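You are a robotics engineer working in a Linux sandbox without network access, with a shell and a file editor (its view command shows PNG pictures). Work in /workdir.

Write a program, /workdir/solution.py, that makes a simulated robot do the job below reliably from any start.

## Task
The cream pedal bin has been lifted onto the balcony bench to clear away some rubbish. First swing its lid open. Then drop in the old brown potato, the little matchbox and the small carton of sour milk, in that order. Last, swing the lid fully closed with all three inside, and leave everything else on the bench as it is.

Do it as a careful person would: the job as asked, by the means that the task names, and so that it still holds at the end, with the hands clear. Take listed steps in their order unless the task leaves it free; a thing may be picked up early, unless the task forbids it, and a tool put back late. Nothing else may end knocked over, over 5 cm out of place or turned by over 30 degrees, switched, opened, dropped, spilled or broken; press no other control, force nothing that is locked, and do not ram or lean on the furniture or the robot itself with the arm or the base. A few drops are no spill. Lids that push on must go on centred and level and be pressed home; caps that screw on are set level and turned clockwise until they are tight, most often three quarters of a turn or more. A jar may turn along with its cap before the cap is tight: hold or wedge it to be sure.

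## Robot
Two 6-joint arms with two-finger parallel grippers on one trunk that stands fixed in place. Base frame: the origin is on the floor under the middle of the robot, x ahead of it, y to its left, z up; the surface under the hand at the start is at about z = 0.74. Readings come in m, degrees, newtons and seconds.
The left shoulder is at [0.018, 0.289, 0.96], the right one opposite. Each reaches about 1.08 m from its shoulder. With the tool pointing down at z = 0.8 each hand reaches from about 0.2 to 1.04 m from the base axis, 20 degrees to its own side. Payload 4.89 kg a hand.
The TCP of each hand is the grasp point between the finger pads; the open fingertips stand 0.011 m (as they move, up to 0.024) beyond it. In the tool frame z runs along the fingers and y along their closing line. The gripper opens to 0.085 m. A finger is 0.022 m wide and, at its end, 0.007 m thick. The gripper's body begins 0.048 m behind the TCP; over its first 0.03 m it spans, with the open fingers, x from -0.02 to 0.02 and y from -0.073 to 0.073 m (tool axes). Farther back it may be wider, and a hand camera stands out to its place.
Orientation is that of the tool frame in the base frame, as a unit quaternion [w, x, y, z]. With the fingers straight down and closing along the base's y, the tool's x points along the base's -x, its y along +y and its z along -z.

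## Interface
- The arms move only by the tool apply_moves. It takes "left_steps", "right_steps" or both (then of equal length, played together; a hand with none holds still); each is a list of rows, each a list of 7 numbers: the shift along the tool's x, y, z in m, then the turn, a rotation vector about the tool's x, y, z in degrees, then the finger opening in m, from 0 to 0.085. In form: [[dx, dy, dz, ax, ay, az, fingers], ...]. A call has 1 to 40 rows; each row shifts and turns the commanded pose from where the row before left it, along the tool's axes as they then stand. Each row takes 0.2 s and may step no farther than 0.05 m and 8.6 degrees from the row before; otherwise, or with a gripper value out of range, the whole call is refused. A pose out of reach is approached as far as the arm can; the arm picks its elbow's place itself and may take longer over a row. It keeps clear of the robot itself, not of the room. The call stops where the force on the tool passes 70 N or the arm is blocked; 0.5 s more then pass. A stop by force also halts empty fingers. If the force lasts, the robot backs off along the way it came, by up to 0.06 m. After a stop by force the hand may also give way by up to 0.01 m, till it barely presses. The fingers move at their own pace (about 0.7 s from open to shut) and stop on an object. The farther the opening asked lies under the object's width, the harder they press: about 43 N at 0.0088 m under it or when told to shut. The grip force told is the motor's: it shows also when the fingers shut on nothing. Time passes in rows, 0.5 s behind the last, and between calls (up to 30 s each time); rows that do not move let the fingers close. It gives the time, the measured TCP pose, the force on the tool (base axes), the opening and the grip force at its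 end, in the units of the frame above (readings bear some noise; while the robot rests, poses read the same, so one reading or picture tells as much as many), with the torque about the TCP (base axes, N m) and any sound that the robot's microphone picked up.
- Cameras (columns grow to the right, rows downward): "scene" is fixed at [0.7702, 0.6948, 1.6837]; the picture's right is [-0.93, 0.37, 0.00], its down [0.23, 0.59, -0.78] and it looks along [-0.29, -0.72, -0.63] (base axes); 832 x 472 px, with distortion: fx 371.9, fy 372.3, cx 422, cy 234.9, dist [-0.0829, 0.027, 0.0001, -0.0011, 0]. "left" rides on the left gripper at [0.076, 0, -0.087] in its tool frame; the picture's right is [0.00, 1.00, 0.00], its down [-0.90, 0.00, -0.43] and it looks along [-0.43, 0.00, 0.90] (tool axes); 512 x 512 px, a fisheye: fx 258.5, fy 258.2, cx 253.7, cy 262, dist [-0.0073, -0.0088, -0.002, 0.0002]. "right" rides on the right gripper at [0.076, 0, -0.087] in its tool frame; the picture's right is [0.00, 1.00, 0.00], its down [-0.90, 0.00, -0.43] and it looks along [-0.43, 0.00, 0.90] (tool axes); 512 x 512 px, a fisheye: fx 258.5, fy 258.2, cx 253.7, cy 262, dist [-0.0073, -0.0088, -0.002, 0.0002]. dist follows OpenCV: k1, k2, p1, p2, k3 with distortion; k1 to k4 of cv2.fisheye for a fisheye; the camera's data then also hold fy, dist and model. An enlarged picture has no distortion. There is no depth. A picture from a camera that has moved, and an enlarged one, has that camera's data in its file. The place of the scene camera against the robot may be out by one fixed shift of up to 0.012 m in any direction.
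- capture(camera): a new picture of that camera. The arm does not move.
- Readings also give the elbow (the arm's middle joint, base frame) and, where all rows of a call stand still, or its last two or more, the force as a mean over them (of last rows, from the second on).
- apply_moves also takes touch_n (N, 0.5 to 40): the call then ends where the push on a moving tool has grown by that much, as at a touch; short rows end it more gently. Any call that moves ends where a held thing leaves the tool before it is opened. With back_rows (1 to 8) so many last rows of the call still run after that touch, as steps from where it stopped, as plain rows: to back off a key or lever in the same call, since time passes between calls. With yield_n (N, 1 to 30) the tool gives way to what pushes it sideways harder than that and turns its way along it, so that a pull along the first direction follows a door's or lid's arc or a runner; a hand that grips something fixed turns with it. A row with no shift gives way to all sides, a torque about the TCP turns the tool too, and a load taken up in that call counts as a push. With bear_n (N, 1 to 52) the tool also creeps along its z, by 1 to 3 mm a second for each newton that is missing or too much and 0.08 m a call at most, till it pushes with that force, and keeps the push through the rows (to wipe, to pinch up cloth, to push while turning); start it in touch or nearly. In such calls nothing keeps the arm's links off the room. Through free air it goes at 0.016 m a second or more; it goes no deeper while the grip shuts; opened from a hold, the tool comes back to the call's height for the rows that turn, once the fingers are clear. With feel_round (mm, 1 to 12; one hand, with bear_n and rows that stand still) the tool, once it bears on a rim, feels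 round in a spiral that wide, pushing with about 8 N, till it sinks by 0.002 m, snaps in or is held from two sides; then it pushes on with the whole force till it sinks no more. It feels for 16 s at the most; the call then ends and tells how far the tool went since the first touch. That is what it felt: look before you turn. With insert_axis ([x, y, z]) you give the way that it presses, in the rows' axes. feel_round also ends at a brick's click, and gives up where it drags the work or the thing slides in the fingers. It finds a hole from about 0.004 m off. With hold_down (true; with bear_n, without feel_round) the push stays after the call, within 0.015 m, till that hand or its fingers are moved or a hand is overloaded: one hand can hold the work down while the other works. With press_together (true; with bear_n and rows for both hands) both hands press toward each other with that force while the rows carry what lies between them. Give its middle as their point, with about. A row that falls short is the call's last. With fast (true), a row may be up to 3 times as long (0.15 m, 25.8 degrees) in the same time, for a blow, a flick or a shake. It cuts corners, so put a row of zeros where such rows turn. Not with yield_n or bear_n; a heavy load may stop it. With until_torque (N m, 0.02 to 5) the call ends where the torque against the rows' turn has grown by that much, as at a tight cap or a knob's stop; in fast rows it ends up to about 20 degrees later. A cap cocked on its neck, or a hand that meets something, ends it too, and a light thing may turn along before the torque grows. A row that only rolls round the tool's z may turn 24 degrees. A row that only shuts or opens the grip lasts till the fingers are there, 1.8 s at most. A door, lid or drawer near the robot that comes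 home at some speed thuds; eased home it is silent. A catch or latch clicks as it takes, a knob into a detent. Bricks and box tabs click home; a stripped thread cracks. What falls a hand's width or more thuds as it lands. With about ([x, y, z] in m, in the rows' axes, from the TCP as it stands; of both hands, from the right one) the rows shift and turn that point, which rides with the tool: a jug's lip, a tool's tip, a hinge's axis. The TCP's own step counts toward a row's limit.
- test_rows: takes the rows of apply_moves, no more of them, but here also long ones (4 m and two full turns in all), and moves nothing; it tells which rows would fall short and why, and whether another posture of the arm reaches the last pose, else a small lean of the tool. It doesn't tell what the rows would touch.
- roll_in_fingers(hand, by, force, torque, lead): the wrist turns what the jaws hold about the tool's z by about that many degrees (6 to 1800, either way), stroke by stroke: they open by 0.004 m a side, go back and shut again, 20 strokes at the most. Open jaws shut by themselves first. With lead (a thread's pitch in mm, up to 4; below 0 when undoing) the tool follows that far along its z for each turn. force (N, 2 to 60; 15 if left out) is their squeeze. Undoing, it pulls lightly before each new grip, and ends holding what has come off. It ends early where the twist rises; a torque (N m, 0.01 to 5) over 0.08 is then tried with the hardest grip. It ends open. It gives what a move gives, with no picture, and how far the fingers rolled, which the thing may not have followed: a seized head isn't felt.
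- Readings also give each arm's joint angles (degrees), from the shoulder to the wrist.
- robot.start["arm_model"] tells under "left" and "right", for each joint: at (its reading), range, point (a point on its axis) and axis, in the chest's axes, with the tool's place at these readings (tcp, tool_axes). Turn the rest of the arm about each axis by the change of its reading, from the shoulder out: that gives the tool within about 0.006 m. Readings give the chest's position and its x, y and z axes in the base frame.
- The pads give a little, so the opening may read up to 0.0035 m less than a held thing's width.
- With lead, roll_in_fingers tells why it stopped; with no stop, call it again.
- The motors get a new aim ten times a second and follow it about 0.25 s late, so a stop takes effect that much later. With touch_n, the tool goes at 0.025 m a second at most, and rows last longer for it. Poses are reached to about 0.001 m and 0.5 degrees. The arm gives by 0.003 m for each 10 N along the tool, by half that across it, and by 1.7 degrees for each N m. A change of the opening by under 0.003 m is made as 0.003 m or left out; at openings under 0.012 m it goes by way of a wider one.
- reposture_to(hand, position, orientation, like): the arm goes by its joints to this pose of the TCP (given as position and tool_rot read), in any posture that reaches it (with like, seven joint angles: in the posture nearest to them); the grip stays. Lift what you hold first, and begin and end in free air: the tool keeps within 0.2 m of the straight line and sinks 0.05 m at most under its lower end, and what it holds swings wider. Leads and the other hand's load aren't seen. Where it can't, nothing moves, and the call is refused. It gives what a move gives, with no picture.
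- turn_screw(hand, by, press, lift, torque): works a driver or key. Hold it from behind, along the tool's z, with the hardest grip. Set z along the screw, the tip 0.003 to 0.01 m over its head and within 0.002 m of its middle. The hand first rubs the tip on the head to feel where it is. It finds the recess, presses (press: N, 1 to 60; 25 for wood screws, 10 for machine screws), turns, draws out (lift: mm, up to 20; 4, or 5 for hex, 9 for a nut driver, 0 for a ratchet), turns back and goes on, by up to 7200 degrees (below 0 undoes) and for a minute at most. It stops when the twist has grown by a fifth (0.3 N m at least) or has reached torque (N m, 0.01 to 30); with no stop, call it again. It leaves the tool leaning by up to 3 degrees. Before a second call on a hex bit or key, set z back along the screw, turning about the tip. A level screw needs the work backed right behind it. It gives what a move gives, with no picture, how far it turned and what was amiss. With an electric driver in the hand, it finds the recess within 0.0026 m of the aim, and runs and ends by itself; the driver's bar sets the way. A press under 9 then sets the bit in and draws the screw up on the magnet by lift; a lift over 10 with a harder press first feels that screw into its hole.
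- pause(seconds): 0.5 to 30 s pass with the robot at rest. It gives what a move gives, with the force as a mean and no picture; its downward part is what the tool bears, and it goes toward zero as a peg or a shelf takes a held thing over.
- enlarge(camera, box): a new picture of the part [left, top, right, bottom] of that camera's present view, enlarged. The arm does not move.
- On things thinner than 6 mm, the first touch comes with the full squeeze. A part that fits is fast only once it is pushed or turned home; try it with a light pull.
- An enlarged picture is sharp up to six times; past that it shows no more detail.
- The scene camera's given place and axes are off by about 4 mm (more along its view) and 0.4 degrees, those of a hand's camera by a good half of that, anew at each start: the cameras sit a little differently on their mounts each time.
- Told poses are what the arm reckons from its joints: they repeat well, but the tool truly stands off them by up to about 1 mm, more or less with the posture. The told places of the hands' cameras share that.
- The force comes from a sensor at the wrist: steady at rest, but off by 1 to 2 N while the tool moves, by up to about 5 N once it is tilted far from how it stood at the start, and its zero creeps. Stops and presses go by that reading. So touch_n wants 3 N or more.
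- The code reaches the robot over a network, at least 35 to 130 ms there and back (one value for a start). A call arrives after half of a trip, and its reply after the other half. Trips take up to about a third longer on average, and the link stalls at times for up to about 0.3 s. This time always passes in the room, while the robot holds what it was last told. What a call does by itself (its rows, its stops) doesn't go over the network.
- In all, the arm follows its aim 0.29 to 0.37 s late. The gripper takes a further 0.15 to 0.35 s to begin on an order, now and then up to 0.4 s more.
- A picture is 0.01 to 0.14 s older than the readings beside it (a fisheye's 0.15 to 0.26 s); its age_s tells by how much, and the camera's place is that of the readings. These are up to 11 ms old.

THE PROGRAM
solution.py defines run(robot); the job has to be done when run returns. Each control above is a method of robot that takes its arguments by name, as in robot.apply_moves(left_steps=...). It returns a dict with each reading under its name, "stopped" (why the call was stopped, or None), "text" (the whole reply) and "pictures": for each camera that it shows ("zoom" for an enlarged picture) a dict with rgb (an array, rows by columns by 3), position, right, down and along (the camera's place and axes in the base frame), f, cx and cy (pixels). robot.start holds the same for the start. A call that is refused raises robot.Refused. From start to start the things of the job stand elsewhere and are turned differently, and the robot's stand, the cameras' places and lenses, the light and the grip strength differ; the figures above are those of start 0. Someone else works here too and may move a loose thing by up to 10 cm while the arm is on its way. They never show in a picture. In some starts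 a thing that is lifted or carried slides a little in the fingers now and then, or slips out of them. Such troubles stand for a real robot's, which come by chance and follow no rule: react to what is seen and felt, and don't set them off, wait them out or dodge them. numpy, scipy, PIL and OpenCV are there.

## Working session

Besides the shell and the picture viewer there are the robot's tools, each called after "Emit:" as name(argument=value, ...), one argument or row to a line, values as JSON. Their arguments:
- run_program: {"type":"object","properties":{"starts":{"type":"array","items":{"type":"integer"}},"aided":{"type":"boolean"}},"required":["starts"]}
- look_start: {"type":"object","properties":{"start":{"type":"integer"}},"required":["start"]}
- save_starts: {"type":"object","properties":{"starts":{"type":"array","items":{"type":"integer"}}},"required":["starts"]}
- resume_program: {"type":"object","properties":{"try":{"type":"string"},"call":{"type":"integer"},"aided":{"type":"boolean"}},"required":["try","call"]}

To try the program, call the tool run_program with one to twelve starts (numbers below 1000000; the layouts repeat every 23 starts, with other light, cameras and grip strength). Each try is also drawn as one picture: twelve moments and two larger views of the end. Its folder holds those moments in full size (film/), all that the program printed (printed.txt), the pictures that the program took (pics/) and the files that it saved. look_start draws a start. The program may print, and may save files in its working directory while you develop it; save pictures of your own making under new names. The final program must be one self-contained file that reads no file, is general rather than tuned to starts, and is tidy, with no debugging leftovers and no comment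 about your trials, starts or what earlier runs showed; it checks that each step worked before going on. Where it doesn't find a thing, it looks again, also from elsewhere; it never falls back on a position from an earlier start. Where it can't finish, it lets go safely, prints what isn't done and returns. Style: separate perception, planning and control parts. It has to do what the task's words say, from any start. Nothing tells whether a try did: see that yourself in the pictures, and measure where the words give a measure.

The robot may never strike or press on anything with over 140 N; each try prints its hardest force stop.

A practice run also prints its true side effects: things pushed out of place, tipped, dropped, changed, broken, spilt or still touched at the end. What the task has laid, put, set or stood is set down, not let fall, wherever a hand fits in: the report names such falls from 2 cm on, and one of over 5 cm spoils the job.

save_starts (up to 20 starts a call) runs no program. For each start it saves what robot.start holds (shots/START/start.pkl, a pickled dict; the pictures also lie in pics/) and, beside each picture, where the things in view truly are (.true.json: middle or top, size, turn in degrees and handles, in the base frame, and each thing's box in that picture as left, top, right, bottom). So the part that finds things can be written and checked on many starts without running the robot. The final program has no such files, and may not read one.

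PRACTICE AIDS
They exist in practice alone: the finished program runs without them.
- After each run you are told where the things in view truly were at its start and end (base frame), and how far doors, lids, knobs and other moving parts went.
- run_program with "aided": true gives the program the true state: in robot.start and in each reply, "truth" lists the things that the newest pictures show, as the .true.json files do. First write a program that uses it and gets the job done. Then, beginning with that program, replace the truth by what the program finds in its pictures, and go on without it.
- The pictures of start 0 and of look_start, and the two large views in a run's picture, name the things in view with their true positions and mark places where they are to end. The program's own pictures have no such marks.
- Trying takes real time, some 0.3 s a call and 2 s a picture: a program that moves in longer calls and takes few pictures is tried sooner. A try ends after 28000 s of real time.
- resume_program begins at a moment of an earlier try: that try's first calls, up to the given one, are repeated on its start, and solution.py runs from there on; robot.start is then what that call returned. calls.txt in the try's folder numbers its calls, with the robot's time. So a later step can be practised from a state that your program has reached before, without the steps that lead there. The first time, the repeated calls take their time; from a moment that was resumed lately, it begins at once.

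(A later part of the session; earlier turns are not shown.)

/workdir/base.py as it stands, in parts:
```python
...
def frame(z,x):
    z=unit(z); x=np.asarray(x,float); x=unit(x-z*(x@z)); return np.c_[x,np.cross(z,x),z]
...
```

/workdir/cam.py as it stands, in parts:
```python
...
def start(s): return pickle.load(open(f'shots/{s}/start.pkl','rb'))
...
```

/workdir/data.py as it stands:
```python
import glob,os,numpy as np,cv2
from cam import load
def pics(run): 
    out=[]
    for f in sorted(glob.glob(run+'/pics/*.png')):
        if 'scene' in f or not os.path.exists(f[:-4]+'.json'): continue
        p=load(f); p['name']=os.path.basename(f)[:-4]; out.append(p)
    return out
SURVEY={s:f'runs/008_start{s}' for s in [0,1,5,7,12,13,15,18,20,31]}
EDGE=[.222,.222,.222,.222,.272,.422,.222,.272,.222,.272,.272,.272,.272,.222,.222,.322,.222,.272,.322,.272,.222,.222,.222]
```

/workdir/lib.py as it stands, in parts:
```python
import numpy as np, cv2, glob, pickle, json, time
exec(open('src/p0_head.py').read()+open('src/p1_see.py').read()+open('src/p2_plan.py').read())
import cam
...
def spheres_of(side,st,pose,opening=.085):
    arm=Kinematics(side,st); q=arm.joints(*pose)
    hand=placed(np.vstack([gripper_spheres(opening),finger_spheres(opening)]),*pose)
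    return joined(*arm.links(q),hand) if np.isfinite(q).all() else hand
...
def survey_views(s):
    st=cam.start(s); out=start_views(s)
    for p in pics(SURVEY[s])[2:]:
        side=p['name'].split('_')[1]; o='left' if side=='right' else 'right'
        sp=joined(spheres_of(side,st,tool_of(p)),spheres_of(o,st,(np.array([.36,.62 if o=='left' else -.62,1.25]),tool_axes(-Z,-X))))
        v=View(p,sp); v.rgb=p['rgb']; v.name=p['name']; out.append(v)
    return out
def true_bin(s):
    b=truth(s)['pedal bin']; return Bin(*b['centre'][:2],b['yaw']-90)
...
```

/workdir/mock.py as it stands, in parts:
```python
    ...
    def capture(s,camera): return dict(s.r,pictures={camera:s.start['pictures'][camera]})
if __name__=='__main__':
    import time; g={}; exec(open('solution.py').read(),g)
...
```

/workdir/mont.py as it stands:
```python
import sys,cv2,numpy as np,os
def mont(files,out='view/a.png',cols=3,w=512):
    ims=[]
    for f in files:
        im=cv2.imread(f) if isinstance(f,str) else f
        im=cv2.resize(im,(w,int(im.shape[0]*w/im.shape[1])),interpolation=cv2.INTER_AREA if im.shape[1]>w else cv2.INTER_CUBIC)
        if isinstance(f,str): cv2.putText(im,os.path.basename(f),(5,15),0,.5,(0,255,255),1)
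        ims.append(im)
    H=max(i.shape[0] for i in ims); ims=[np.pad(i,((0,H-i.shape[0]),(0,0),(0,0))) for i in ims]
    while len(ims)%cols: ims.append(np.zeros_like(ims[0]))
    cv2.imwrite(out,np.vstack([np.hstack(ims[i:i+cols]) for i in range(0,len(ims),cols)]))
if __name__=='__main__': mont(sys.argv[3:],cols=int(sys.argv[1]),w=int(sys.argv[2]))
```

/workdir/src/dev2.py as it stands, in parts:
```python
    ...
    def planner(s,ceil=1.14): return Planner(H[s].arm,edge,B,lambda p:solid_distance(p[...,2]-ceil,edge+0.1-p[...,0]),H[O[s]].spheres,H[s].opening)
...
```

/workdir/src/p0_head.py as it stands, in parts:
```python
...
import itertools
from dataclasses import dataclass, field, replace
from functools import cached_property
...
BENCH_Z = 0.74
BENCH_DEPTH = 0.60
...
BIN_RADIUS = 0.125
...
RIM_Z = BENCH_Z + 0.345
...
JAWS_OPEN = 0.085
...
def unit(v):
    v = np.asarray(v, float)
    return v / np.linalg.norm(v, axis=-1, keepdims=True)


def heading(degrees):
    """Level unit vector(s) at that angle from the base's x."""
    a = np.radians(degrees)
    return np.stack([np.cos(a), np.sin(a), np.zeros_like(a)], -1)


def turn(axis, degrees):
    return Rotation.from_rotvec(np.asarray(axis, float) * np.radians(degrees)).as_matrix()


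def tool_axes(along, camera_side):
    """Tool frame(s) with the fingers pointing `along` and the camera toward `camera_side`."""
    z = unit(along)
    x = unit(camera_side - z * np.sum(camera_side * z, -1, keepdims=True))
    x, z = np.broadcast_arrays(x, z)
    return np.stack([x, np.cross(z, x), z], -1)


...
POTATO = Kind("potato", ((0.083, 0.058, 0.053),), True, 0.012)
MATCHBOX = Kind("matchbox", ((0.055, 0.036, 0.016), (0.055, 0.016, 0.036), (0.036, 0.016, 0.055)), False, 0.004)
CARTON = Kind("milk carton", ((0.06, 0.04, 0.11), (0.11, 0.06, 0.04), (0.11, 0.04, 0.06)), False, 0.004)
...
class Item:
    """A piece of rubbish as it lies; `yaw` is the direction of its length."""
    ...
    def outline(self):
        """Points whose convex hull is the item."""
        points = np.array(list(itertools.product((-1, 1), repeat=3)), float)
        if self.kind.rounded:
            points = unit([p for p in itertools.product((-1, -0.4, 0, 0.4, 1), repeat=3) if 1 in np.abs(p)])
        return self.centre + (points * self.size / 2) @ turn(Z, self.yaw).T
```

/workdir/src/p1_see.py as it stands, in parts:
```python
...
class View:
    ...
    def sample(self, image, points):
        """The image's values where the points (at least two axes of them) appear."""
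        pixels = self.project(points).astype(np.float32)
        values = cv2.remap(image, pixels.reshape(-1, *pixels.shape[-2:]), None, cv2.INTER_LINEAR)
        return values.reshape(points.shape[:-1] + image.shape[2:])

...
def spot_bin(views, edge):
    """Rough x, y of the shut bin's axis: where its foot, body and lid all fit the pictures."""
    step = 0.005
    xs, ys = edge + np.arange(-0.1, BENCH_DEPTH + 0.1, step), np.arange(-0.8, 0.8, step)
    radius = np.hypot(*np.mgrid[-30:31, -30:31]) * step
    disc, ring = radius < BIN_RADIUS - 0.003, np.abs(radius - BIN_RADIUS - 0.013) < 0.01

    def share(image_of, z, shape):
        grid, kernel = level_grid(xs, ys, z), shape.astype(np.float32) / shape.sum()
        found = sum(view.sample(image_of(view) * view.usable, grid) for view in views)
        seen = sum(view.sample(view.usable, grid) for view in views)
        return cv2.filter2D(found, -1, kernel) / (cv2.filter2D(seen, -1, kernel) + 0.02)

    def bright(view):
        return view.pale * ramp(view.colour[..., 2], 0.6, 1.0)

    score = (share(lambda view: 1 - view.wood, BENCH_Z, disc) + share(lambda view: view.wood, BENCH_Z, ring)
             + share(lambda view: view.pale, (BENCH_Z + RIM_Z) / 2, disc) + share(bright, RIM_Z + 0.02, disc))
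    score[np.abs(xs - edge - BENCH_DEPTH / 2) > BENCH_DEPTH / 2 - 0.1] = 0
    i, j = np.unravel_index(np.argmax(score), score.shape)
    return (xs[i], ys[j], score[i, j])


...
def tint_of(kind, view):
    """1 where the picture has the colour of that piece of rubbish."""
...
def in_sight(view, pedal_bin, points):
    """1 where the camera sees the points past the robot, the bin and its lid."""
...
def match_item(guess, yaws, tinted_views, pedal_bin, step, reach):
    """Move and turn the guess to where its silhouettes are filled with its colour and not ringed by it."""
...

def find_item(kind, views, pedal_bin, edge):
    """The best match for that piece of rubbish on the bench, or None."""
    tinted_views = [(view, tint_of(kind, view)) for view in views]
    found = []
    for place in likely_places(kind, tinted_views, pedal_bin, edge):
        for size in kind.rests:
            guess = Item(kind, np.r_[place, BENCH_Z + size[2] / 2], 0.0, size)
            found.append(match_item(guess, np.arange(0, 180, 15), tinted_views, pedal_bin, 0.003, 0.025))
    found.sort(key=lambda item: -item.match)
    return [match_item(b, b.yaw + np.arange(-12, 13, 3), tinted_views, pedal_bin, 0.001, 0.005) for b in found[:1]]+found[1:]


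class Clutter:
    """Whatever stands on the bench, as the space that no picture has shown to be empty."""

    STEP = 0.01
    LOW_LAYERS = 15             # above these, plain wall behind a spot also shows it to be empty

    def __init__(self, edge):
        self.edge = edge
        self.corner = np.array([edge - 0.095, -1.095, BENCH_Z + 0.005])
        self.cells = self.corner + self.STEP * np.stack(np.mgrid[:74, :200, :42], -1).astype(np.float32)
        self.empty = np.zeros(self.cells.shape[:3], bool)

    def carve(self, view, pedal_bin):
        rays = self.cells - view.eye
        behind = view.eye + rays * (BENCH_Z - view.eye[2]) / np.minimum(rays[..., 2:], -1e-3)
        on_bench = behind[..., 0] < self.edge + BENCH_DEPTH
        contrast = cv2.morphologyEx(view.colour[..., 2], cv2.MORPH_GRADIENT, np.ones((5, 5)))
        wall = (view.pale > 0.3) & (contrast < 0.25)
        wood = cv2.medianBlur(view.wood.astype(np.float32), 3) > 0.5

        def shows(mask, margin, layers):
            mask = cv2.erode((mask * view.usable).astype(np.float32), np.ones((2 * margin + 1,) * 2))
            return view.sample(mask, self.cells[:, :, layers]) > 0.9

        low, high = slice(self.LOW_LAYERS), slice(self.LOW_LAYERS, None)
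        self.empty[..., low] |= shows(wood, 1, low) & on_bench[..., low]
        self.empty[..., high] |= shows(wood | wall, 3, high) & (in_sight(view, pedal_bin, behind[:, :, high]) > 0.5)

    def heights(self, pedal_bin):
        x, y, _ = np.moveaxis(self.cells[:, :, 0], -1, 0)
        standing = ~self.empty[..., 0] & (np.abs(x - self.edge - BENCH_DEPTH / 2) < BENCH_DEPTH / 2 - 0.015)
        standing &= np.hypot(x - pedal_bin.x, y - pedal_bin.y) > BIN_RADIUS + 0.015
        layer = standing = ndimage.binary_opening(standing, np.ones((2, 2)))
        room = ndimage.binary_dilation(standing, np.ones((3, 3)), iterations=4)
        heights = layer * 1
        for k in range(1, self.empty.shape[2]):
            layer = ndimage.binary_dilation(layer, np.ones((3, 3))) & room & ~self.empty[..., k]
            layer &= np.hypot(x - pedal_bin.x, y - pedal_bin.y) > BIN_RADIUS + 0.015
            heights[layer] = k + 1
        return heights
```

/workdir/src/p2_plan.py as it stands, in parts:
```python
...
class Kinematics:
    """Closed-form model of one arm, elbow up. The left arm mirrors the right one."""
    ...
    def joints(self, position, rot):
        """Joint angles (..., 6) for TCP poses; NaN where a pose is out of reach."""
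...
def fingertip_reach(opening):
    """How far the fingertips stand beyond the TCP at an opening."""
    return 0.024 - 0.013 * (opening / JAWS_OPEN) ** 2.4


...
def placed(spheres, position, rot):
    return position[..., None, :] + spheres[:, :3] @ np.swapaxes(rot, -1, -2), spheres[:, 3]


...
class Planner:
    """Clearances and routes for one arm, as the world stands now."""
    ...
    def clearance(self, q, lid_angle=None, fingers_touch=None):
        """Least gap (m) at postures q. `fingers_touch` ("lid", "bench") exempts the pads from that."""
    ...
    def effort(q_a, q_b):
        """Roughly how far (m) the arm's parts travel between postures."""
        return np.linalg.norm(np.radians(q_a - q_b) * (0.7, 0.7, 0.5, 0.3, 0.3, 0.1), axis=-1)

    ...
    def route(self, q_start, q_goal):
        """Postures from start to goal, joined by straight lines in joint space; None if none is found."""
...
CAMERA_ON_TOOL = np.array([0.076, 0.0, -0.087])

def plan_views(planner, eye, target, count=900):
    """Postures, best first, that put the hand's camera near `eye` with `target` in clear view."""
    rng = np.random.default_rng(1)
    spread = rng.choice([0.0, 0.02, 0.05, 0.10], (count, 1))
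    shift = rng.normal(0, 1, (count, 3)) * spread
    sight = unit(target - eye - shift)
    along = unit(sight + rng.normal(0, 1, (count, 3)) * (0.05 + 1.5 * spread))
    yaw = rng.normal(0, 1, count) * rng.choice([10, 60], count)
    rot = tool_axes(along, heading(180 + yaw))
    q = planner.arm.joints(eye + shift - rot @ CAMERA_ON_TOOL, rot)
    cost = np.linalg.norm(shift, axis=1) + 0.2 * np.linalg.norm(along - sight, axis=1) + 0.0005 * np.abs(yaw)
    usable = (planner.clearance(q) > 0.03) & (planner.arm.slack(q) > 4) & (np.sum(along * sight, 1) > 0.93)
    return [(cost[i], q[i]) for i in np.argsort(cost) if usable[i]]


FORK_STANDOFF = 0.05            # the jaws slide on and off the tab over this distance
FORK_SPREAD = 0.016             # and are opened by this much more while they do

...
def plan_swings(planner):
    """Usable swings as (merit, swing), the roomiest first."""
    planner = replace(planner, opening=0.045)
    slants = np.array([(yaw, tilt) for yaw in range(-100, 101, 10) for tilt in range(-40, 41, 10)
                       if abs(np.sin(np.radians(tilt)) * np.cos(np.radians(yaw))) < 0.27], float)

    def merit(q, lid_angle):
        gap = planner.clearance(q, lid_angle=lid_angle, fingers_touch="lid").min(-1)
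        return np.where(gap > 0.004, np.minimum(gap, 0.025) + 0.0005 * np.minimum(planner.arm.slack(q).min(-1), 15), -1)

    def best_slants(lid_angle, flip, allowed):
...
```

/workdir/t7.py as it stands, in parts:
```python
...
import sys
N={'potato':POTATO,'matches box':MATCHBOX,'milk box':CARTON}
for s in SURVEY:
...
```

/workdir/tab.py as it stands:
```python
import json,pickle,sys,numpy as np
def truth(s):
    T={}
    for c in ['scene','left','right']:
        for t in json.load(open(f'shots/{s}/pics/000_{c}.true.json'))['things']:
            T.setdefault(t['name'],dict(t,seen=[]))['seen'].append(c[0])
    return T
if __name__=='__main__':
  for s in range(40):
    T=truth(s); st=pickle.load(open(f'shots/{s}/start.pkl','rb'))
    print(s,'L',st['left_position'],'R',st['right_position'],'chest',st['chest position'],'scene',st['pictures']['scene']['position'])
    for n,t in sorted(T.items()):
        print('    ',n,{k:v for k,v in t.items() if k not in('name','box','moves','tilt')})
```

View /workdir/view/a.png

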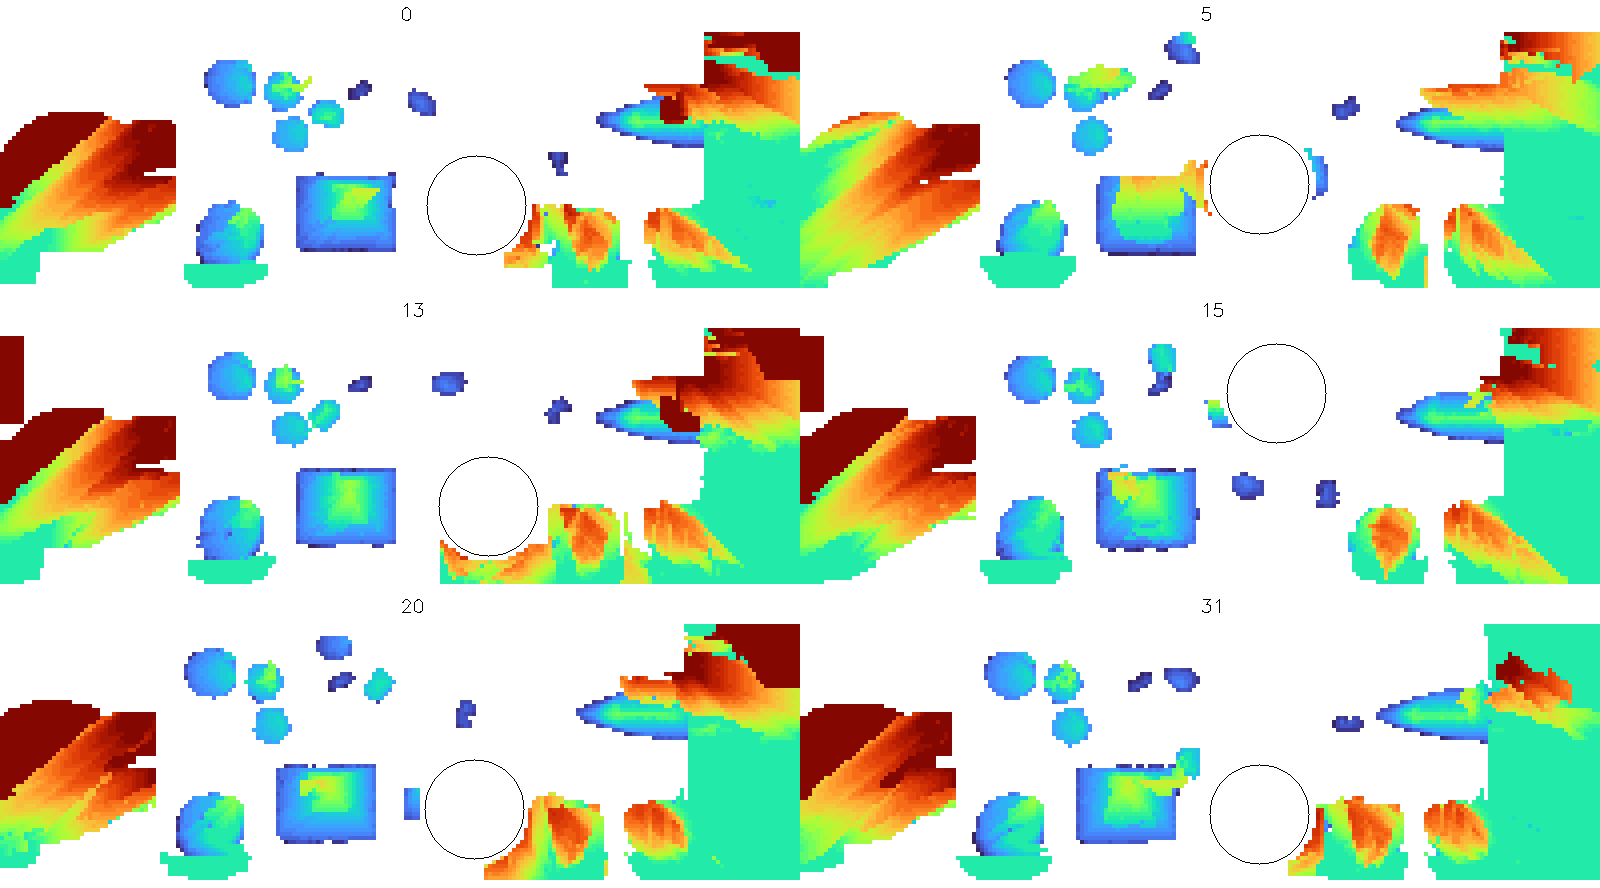

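```bash
cd /workdir && cat > t10.py <<'EOF'
from lib import *
ims=[]
for s in (0,5,13,15,20,31,12,7):
    V=survey_views(s); B=true_bin(s); e=EDGE[s%23]
    cells=np.array([e+.3,0.1,.80])+.005*np.stack(np.mgrid[:70,:130,:70],-1)
    yes=0; n=0
    for v in V:
        a,b,l=np.moveaxis(v.colour,-1,0)
        leaf=((a<-.36)&(b-a>.2)&(l<.6)).astype(np.float32)
        leaf=cv2.dilate(cv2.morphologyEx(leaf,cv2.MORPH_CLOSE,np.ones((9,9))),np.ones((5,5)))
        seen=in_sight(v,B,cells)
        yes=yes+v.sample(leaf,cells)*seen; n=n+seen
    occ=(yes>.7*n)&(yes>2.5)
    H=(occ*np.arange(70)).max(2)
    top=cv2.applyColorMap((H*3.6).astype(np.uint8),cv2.COLORMAP_TURBO); top[H==0]=255
    sd=np.repeat((255-255*occ.any(0).T[::-1,:,None]).astype(np.uint8),3,2)
    im=cv2.resize(np.vstack([top,sd]),None,fx=3,fy=3,interpolation=cv2.INTER_NEAREST)
    cv2.circle(im,(int((B.y-.1)*600),int((B.x-e-.3)*600)),75,(0,0,0)); cv2.putText(im,str(s),(300,20),0,.6,(0,0,0))
    c=B.foot+.135*heading(B.facing); cv2.circle(im,(int((c[1]-.1)*600),int((c[0]-e-.3)*600)),6,(0,0,255),-1)
    cv2.line(im,(0,420-int(.29*600)),(400,420-int(.29*600)),(0,0,255))
    ims.append(im)
    P=cells[occ&(cells[...,1]<.47)]; print(s,'x',np.round([P[:,0].min()-e,P[:,0].max()-e],3),'y',np.round([P[:,1].min(),P[:,1].max()],3),'z',P[:,2].max().round(3))
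mont(ims,cols=4,w=390)
EOF
python3 t10.py
```

```text
0 x [0.32 0.61] y [0.31 0.45] z 1.135
5 x [0.3  0.58] y [0.325 0.465] z 1.145
13 x [0.315 0.615] y [0.305 0.44 ] z 1.13
15 x [0.3  0.57] y [0.295 0.455] z 1.145
20 x [0.4  0.61] y [0.265 0.465] z 1.08
31 x [0.355 0.605] y [0.27  0.465] z 1.135
12 x [0.41  0.595] y [0.345 0.465] z 1.12
7 x [0.38 0.58] y [0.305 0.45 ] z 1.095
```

View /workdir/view/a.png

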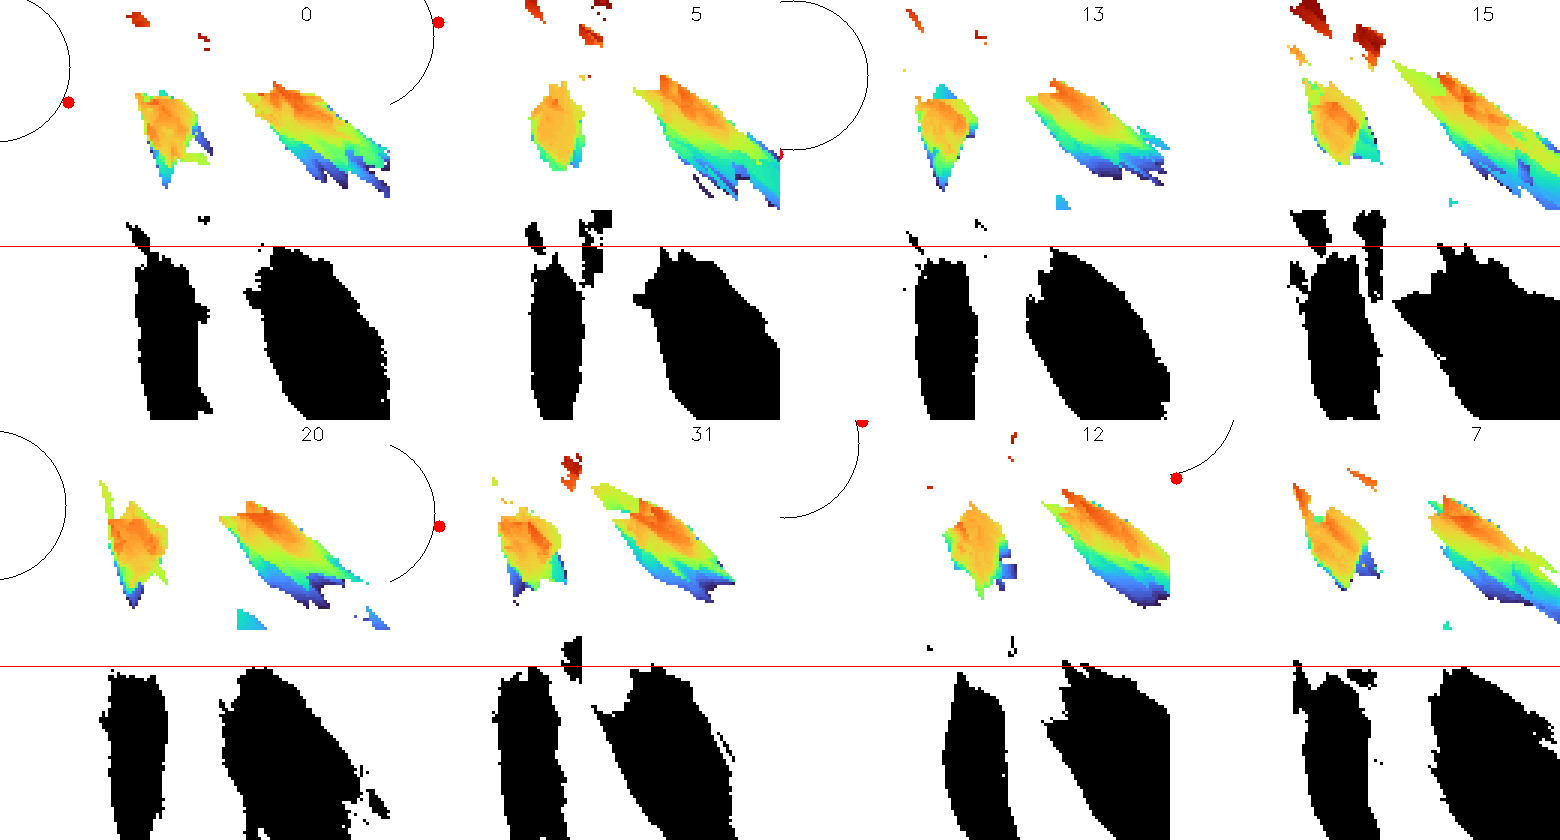

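```bash
cd /workdir && python3 - <<'EOF'
s=open('src/p1_see.py').read()
a=s.index('class Clutter')
s=s[:a]+'''class Clutter:
    """Whatever stands on the bench, as the space through which no picture has shown wood.

    Round the bin too much is hidden for that, so tall things count there only where leaves are seen.
    """

    STEP = 0.01
    LOW_LAYERS = 15
    WELL_SEEN = 0.62            # to either side of the robot

    def __init__(self, edge):
        self.edge = edge
        self.corner = np.array([edge - 0.095, -1.095, BENCH_Z + 0.005])
        self.cells = self.corner + self.STEP * np.stack(np.mgrid[:74, :200, :40], -1)
        self.empty = np.zeros(self.cells.shape[:3], bool)
        self.seen, self.leafy = np.zeros((2, *self.cells[:, :, self.LOW_LAYERS:].shape[:3]))

    def add(self, view, pedal_bin):
        wood = (cv2.medianBlur(view.wood, 3) > 0.5) * view.usable
        behind = view.eye[0] + ((self.cells[..., 0] - view.eye[0]) * (view.eye[2] - BENCH_Z)
                                / np.maximum(view.eye[2] - self.cells[..., 2], 1e-3))
        self.empty |= ((view.sample(cv2.erode(wood, np.ones((3, 3))), self.cells) > 0.9)
                       & (np.abs(behind - self.edge - BENCH_DEPTH / 2) < BENCH_DEPTH / 2))
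        redder, yellower, lighter = np.moveaxis(view.colour, -1, 0)
        leaf = ((redder < -0.36) & (yellower > -0.15) & (lighter < 0.6)).astype(np.float32)
        leaf = cv2.dilate(cv2.morphologyEx(leaf, cv2.MORPH_CLOSE, np.ones((9, 9))), np.ones((5, 5)))
        high = self.cells[:, :, self.LOW_LAYERS:]
        seen = in_sight(view, pedal_bin, high)
        self.seen += seen
        self.leafy += seen * view.sample(leaf, high)

    def heights(self, pedal_bin):
        """Filled cells in each column. A thing grows from its foot upward, with little overhang."""
        x, y, _ = np.moveaxis(self.cells[:, :, 0], -1, 0)
        beside_bin = np.hypot(x - pedal_bin.x, y - pedal_bin.y) > BIN_RADIUS + 0.015
        filled = ~self.empty & beside_bin[..., None]
        leaves = (self.leafy > 0.6 * self.seen) & (self.leafy > 1.5)
        filled[..., self.LOW_LAYERS:] &= (np.abs(y) > self.WELL_SEEN)[..., None]
        filled[..., self.LOW_LAYERS:] |= leaves
        square = np.ones((3, 3), bool)
        on_bench = np.abs(x - self.edge - BENCH_DEPTH / 2) < BENCH_DEPTH / 2 - 0.015
        layer = ndimage.binary_opening(filled[..., 0] & on_bench, square[1:, 1:])
        room = ndimage.binary_dilation(layer, square, iterations=3)
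        heights = layer.astype(int)
        for k in range(1, filled.shape[2]):
            layer = ndimage.binary_dilation(layer, square) & room & filled[..., k]
            heights[layer] = k + 1
        tall = np.where(heights > self.LOW_LAYERS + 5, heights, 0)
        return np.maximum(heights, ndimage.grey_dilation(tall, footprint=np.hypot(*np.mgrid[-2:3, -2:3]) < 2.5))

    def distance_function(self, pedal_bin, standing=(), taken=(), shrink=0.0):
        """points -> distance to the clutter, with the items `standing` in it and those `taken` left out."""
        heights = self.heights(pedal_bin)
        for item in taken:
            heights[(item.beside(self.cells[:, :, 0]) < 0.012) & (heights <= self.LOW_LAYERS)] = 0
        for item in standing:
            under = item.beside(self.cells[:, :, 0]) < 0.003
            heights[under] = np.maximum(heights[under], np.ceil(item.size[2] / self.STEP))
        free = np.arange(self.cells.shape[2] + 8) >= heights[..., None]
        field = ndimage.distance_transform_edt(free) - ndimage.distance_transform_edt(~free) + ~free

        def distance(points):
            index = (points - self.corner) / self.STEP
            inside = np.clip(index, 0, np.subtract(field.shape, 1))
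            steps = ndimage.map_coordinates(field, np.moveaxis(inside, -1, 0), order=1)
            return (steps + np.linalg.norm(index - inside, axis=-1)) * self.STEP + shrink

        return distance
'''
a=s.index('def find_item'); b=s.index('class Clutter')
s=s[:a]+'''def find_item(kind, views, pedal_bin, edge):
    """That piece of rubbish on the bench, or None if nothing matches it well."""
    tinted_views = [(view, tint_of(kind, view)) for view in views]
    found = [match_item(Item(kind, np.r_[place, BENCH_Z + size[2] / 2], 0.0, size), np.arange(0, 180, 15),
                        tinted_views, pedal_bin, 0.003, 0.025)
             for place in likely_places(kind, tinted_views, pedal_bin, edge) for size in kind.rests]
    if not found:
        return None
    best = max(found, key=lambda item: item.match + 0.08 * (item.size == kind.rests[0]))
    best = match_item(best, best.yaw + np.arange(-12, 13, 3), tinted_views, pedal_bin, 0.001, 0.005)
    return best if best.match > 0.58 else None


'''+s[b:]
s=s.replace('''    return (xs[i], ys[j], score[i, j])''','''    return (xs[i], ys[j]) if score[i, j] > 2.2 else None''')
open('src/p1_see.py','w').write(s)

s=open('src/p0_head.py').read()
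s=s.replace('''        return self.centre + (points * self.size / 2) @ turn(Z, self.yaw).T
''','''        return self.centre + (points * self.size / 2) @ turn(Z, self.yaw).T

    def beside(self, points):
        """Level distance of points from the item's footprint."""
        over = np.abs((points - self.centre) @ turn(Z, self.yaw)) - np.array(self.size) / 2
        return np.linalg.norm(np.maximum(over[..., :2], 0), axis=-1)
''').replace("import dataclass, field, replace","import dataclass, replace")
open('src/p0_head.py','w').write(s)

s=open('src/p2_plan.py').read()
a=s.index('def plan_views'); b=s.index('FORK_STANDOFF =')
s=s[:a]+'''def plan_views(planner, eye, target, camera_yaw=180.0, count=1200):
    """(cost, posture), best first, that put the hand's camera near `eye` with `target` in clear view."""
    rng = np.random.default_rng(1)
    spread = rng.choice([0.0, 0.02, 0.05, 0.10], (count, 1))
    shift = rng.normal(0, 1, (count, 3)) * spread
    sight = unit(target - eye - shift)
    along = unit(sight + rng.normal(0, 1, (count, 3)) * (0.05 + 1.5 * spread))
    yaw = rng.normal(0, 1, count) * rng.choice([10, 60], count)
    rot = tool_axes(along, heading(camera_yaw + yaw))
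    q = planner.arm.joints(eye + shift - rot @ CAMERA_ON_TOOL, rot)
    cost = np.linalg.norm(shift, axis=1) + 0.2 * np.linalg.norm(along - sight, axis=1) + 0.0005 * np.abs(yaw)
    usable = (planner.clearance(q) > 0.03) & (planner.arm.slack(q) > 4) & (np.sum(along * sight, 1) > 0.93)
    return [(cost[i], q[i]) for i in np.argsort(cost) if usable[i]]


GRASP_STANDOFF = 0.11           # the hand takes its last look from this far back


@dataclass
class Grasp:
    position: np.ndarray
    rot: np.ndarray
    width: float                # of the item between the pads
    opening: float              # of the jaws on the way in

    @property
    def standoff(self):
        return self.position - GRASP_STANDOFF * self.rot[:, 2]

    def load(self, item):
        """Spheres round the held item, in the tool frame."""
        counts = np.ceil(np.array(item.size) / 0.03).astype(int)
        cell = np.array(item.size) / counts
        centres = item.centre + ((np.argwhere(np.ones(counts)) + 0.5 - counts / 2) * cell) @ turn(Z, item.yaw).T
        return np.c_[(centres - self.position) @ self.rot, np.full(len(centres), np.linalg.norm(cell) / 2)]


def plan_grasps(planner, item, q_now):
    """Usable grasps as (merit, grasp), the best first."""
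    if item.kind.rounded:
        skews, leans = (0, -12, 12, -25, 25, -40, 40), np.array([0, -10, 10, -20, 20])
    else:
        skews, leans = (0, 90), np.array([0, -6, 6])
    tilt, lean, flip = (a.ravel() for a in np.meshgrid(np.arange(-45, 46, 7.5), leans, (-1, 1)))
    found = []
    for skew, play in itertools.product(skews, (0.030, 0.018)):
        across = heading(item.yaw + skew + 90)
        width = np.ptp(item.outline @ across)
        opening = min(width + play, JAWS_OPEN)
        if opening < width + 0.011:
            continue
        lengthwise = np.cross(across, Z)
        along = -Z + np.tan(np.radians(tilt))[:, None] * lengthwise + np.tan(np.radians(lean))[:, None] * across
        rot = tool_axes(along, flip[:, None] * np.cross(across, along))
        pad_drop = (fingertip_reach(width) * -rot[:, 2, 2] + 0.011 * np.abs(rot[:, 2, 0])
                    + (opening / 2 + 0.007) * np.abs(rot[:, 2, 1]))
        height = np.maximum(max(item.size[2] / 2, item.size[2] - 0.028), pad_drop + 0.003)
        position = item.centre + (BENCH_Z + height - item.centre[2])[:, None] * Z
        way_in = position[:, None] - np.linspace(0, GRASP_STANDOFF, 7)[:, None] * rot[:, None, :, 2]
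        q = planner.arm.joints(way_in, rot[:, None])
        gap = replace(planner, opening=opening).clearance(q, fingers_touch="bench").min(1)
        slack = planner.arm.slack(q).min(1)
        merit = (np.minimum(gap, 0.015) + 0.0005 * np.minimum(slack, 12) + 0.4 * (opening - width)
                 - 0.00015 * np.abs(tilt) - 0.0006 * np.abs(lean) - 0.004 * planner.effort(q[:, -1], q_now)
                 - (0.0003 * abs(skew) if item.kind.rounded else 0.15 * (width - min(item.size[:2]))))
        pads_on_item = height - fingertip_reach(width) * -rot[:, 2, 2] < item.size[2] - 0.008
        found += [(merit[i], Grasp(position[i], rot[i], width, opening))
                  for i in np.flatnonzero((gap > 0.002) & (slack > 2) & pads_on_item)]
    return sorted(found, key=lambda entry: -entry[0])


@dataclass
class Drop:
    """A straight way from above the bin down to where the hand lets go."""
    entry: np.ndarray
    release: np.ndarray
    rot: np.ndarray


def plan_drops(planner, q_now, count=700):
    """Usable drops as (merit, drop), the best first: deep in the bin, upright and with room to spare."""
    rng = np.random.default_rng(2)
    slant = rng.normal(0, 1, (count, 3)) * rng.choice([0.0, 0.1, 0.25], (count, 1)) * (1, 1, 0)
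    rot = tool_axes(slant - Z, heading(rng.uniform(0, 360, count)))
    along = rot[..., 2]
    load = placed(planner.load, np.zeros((count, 3)), rot)
    hang = (load[1] - load[0][..., 2]).max(1)
    scatter = rng.normal(0, 1, (count, 3)) * rng.choice([0.004, 0.02], (count, 1)) * (1, 1, 0)
    mouth = planner.bin.foot + (RIM_Z - BENCH_Z) * Z - 0.018 * rot[..., 0] * (1, 1, 0) + scatter
    above = np.linspace(hang + 0.04, -0.17, 14, axis=1)
    way = mouth[:, None] + above[..., None] * (along / along[:, 2:])[:, None]
    q = planner.arm.joints(way, rot[:, None])
    gap = np.minimum.accumulate(planner.clearance(q), axis=1)
    slack = np.minimum.accumulate(planner.arm.slack(q), axis=1)
    usable = (gap > 0.012) & (slack > 3) & (above < hang[:, None] - 0.04)
    merit = (4 * np.minimum(gap, 0.024) - 0.3 * above + 0.001 * np.minimum(slack, 12)
             - (0.03 * np.linalg.norm(slant, axis=1) + 0.01 * planner.effort(q[:, 0], q_now))[:, None])
    merit = np.where(usable, merit, -np.inf)
    deepest = merit.argmax(1)
    return sorted(((merit[i, k], Drop(way[i, 0], way[i, k], rot[i])) for i, k in enumerate(deepest) if usable[i, k]),
                  key=lambda entry: -entry[0])


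'''+s[b:]
s=s.replace("FORK_SPREAD = 0.016 ","FORK_SPREAD = 0.024 ").replace("planner = replace(planner, opening=0.045)","planner = replace(planner, opening=0.055)")
open('src/p2_plan.py','w').write(s)
EOF
cat > t11.py <<'EOF'
from lib import *
import sys
N={'potato':POTATO,'matches box':MATCHBOX,'milk box':CARTON}
def items_of(s):
    T=truth(s); return {k:Item(k,np.array(T[n]['centre']),T[n]['yaw'],k.rests[0]) for n,k in N.items() if n in T}
def clutter_of(s):
    V=survey_views(s); B=true_bin(s); C=Clutter(EDGE[s%23])
    for v in V: C.add(v,B)
    return C
def park(side,st):
    return spheres_of(side,st,(np.array([.36,.62 if side=='left' else -.62,1.25]),tool_axes(-Z,-X)))
if __name__=='__main__':
  ims=[]
  for s in SURVEY:
    st=cam.start(s); B=true_bin(s); e=EDGE[s%23]; C=clutter_of(s); I=items_of(s)
    H=C.heights(B); im=cv2.applyColorMap((H*6).astype(np.uint8),cv2.COLORMAP_TURBO); im[H==0]=255
    im=cv2.resize(im,None,fx=3,fy=3,interpolation=cv2.INTER_NEAREST); cv2.circle(im,(int((B.y+1.1)*300),int((B.x-e+.1)*300)),37,(0,0,0)); cv2.putText(im,str(s),(300,20),0,.6,(0,0,0)); ims.append(im)
    P={h:Planner(Kinematics(h,st),e,B,C.distance_function(B),park('left' if h=='right' else 'right',st)) for h in('left','right')}
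    t=time.time(); sw={h:plan_swings(P[h]) for h in P}
    print(s,'swing',{h:(len(w),round(w[0][0],3)) for h,w in sw.items() if w},'%.1fs'%(time.time()-t))
    B.lid=92
    for k,it in I.items():
        d=C.distance_function(B,taken=[it]); out=''
        for h in P:
            p=replace(P[h],clutter=d); q0=p.arm.joints(np.array([.36,.62 if h=='left' else -.62,1.25]),tool_axes(-Z,-X))
            t=time.time(); G=plan_grasps(p,it,q0); t1=time.time()-t
            if not G: continue
            m,g=G[0]; pl=replace(p,load=g.load(it),opening=g.opening); t=time.time(); D=plan_drops(pl,p.arm.joints(g.standoff,g.rot)); t2=time.time()-t
            out+=' | %s n%d m%.3f tilt%.0f w%.0f'%(h[0],len(G),m,np.degrees(np.arccos(-g.rot[2,2])),g.width*1e3)
            if D:
                dr=D[0][1]; r=pl.route(p.arm.joints(g.standoff,g.rot),p.arm.joints(dr.entry,dr.rot))
                out+=' drop m%.3f z%.2f tilt%.0f route %s'%(D[0][0],dr.release[2],np.degrees(np.arccos(-dr.rot[2,2])),None if r is None else len(r))
        print('   ',k.name[:6],out)
  mont(ims,cols=2,w=600)
EOF
python3 t11.py
```

```text
0 swing {'left': (414, np.float64(0.061)), 'right': (52, np.float64(0.036))} 1.1s
    potato  | l n1128 m0.027 tilt0 w58 drop m0.154 z0.91 tilt0 route 6 | r n1022 m0.027 tilt0 w58
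    matchb  | l n44 m0.030 tilt0 w36 drop m0.153 z0.91 tilt0 route 4
    milk c  | l n42 m0.015 tilt0 w40 drop m0.154 z0.91 tilt0 route 9 | r n85 m0.017 tilt0 w40
1 swing {'left': (557, np.float64(0.072)), 'right': (427, np.float64(0.064))} 1.9s
    potato  | l n38 m-0.003 tilt15 w69 drop m0.099 z1.06 tilt18 route 4 | r n78 m-0.000 tilt15 w69 drop m0.149 z0.91 tilt0 route 5
    matchb  | l n76 m0.029 tilt0 w36 drop m0.100 z1.03 tilt31 route 5 | r n68 m0.027 tilt0 w36 drop m0.153 z0.91 tilt0 route 6
    milk c  | r n82 m0.029 tilt7 w40 drop m0.145 z0.91 tilt2 route 6
5 swing {'left': (545, np.float64(0.069)), 'right': (331, np.float64(0.061))} 2.0s
    potato  | l n1488 m0.026 tilt0 w58 drop m0.144 z0.93 tilt5 route 5 | r n1462 m0.028 tilt0 w58 drop m0.047 z1.10 tilt34 route 6
    matchb  | l n72 m0.029 tilt0 w36 drop m0.142 z0.93 tilt7 route 4 | r n22 m0.022 tilt15 w55
    milk c  | l n32 m0.025 tilt15 w40 drop m0.141 z0.94 tilt8 route 5 | r n74 m0.028 tilt7 w40 drop m0.076 z1.12 tilt21 route 5
7 swing {'left': (572, np.float64(0.068)), 'right': (481, np.float64(0.062))} 2.3s
    potato  | r n81 m-0.000 tilt7 w69 drop m0.115 z0.99 tilt23 route 5
    matchb  | l n61 m0.028 tilt0 w36 drop m0.123 z0.97 tilt15 route 5
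    milk c  | r n68 m0.020 tilt0 w60 drop m0.100 z1.03 tilt17 route 7
12 swing {'left': (796, np.float64(0.065)), 'right': (274, np.float64(0.058))} 2.0s
    potato  | l n1280 m0.027 tilt0 w58 drop m0.153 z0.91 tilt0 route 5 | r n1154 m0.027 tilt0 w58 drop m0.075 z1.10 tilt31 route 5
    matchb  | l n7 m0.025 tilt15 w55 drop m0.154 z0.91 tilt0 route 4
    milk c  | l n116 m0.026 tilt7 w40 drop m0.154 z0.91 tilt0 route 7 | r n202 m0.029 tilt0 w40 drop m0.071 z1.10 tilt31 route 5
13 swing {'right': (128, np.float64(0.044))} 0.3s
    potato  | l n1018 m0.027 tilt0 w58 drop m0.094 z1.05 tilt24 route 7 | r n1432 m0.027 tilt0 w58 drop m0.117 z0.97 tilt12 route 5
    matchb  | l n60 m0.029 tilt0 w36 drop m0.094 z1.05 tilt24 route 7 | r n6 m0.022 tilt15 w55 drop m0.122 z0.97 tilt12 route 8
    milk c  | l n28 m0.015 tilt0 w40 drop m0.094 z1.05 tilt28 route 5 | r n88 m0.018 tilt0 w40 drop m0.100 z1.03 tilt26 route 4
15 swing {'left': (399, np.float64(0.068)), 'right': (653, np.float64(0.069))} 2.5s
    potato  | r n691 m0.026 tilt7 w58 drop m0.155 z0.91 tilt0 route 4
    matchb 
    milk c  | l n20 m0.014 tilt30 w60 | r n157 m0.024 tilt0 w60 drop m0.151 z0.91 tilt0 route 5
18 swing {'left': (572, np.float64(0.067))} 1.2s
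    potato  | l n1326 m0.027 tilt0 w58 drop m0.152 z0.91 tilt0 route 6 | r n1612 m0.027 tilt0 w58 drop m0.124 z0.97 tilt17 route 5
    matchb  | l n54 m0.030 tilt0 w36 drop m0.150 z0.91 tilt0 route 5 | r n50 m0.025 tilt7 w36 drop m0.133 z0.95 tilt17 route 4
    milk c  | l n200 m0.026 tilt0 w40 drop m0.153 z0.91 tilt0 route 5 | r n172 m0.028 tilt0 w40 drop m0.124 z0.96 tilt17 route 5
20 swing {'left': (378, np.float64(0.061)), 'right': (538, np.float64(0.067))} 2.0s
    potato  | l n168 m0.018 tilt30 w58 drop m0.079 z1.10 tilt30 route 5 | r n392 m0.015 tilt30 w58 drop m0.147 z0.91 tilt0 route 3
    matchb  | l n50 m0.028 tilt0 w36 drop m0.082 z1.07 tilt30 route 4 | r n61 m0.028 tilt0 w36 drop m0.152 z0.91 tilt0 route 5
    milk c  | l n182 m0.027 tilt0 w40 drop m0.089 z1.12 tilt3 route 6 | r n254 m0.029 tilt0 w40 drop m0.138 z0.94 tilt7 route 7
31 swing {'left': (519, np.float64(0.058)), 'right': (168, np.float64(0.048))} 1.5s
    potato  | l n1200 m0.026 tilt0 w58 drop m0.153 z0.91 tilt0 route 8 | r n1288 m0.027 tilt0 w58
    matchb  | l n56 m0.029 tilt0 w36 drop m0.150 z0.91 tilt0 route 7 | r n46 m0.024 tilt15 w36
    milk c  | l n10 m0.008 tilt23 w40 drop m0.151 z0.91 tilt0 route 7 | r n61 m0.022 tilt7 w60
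```

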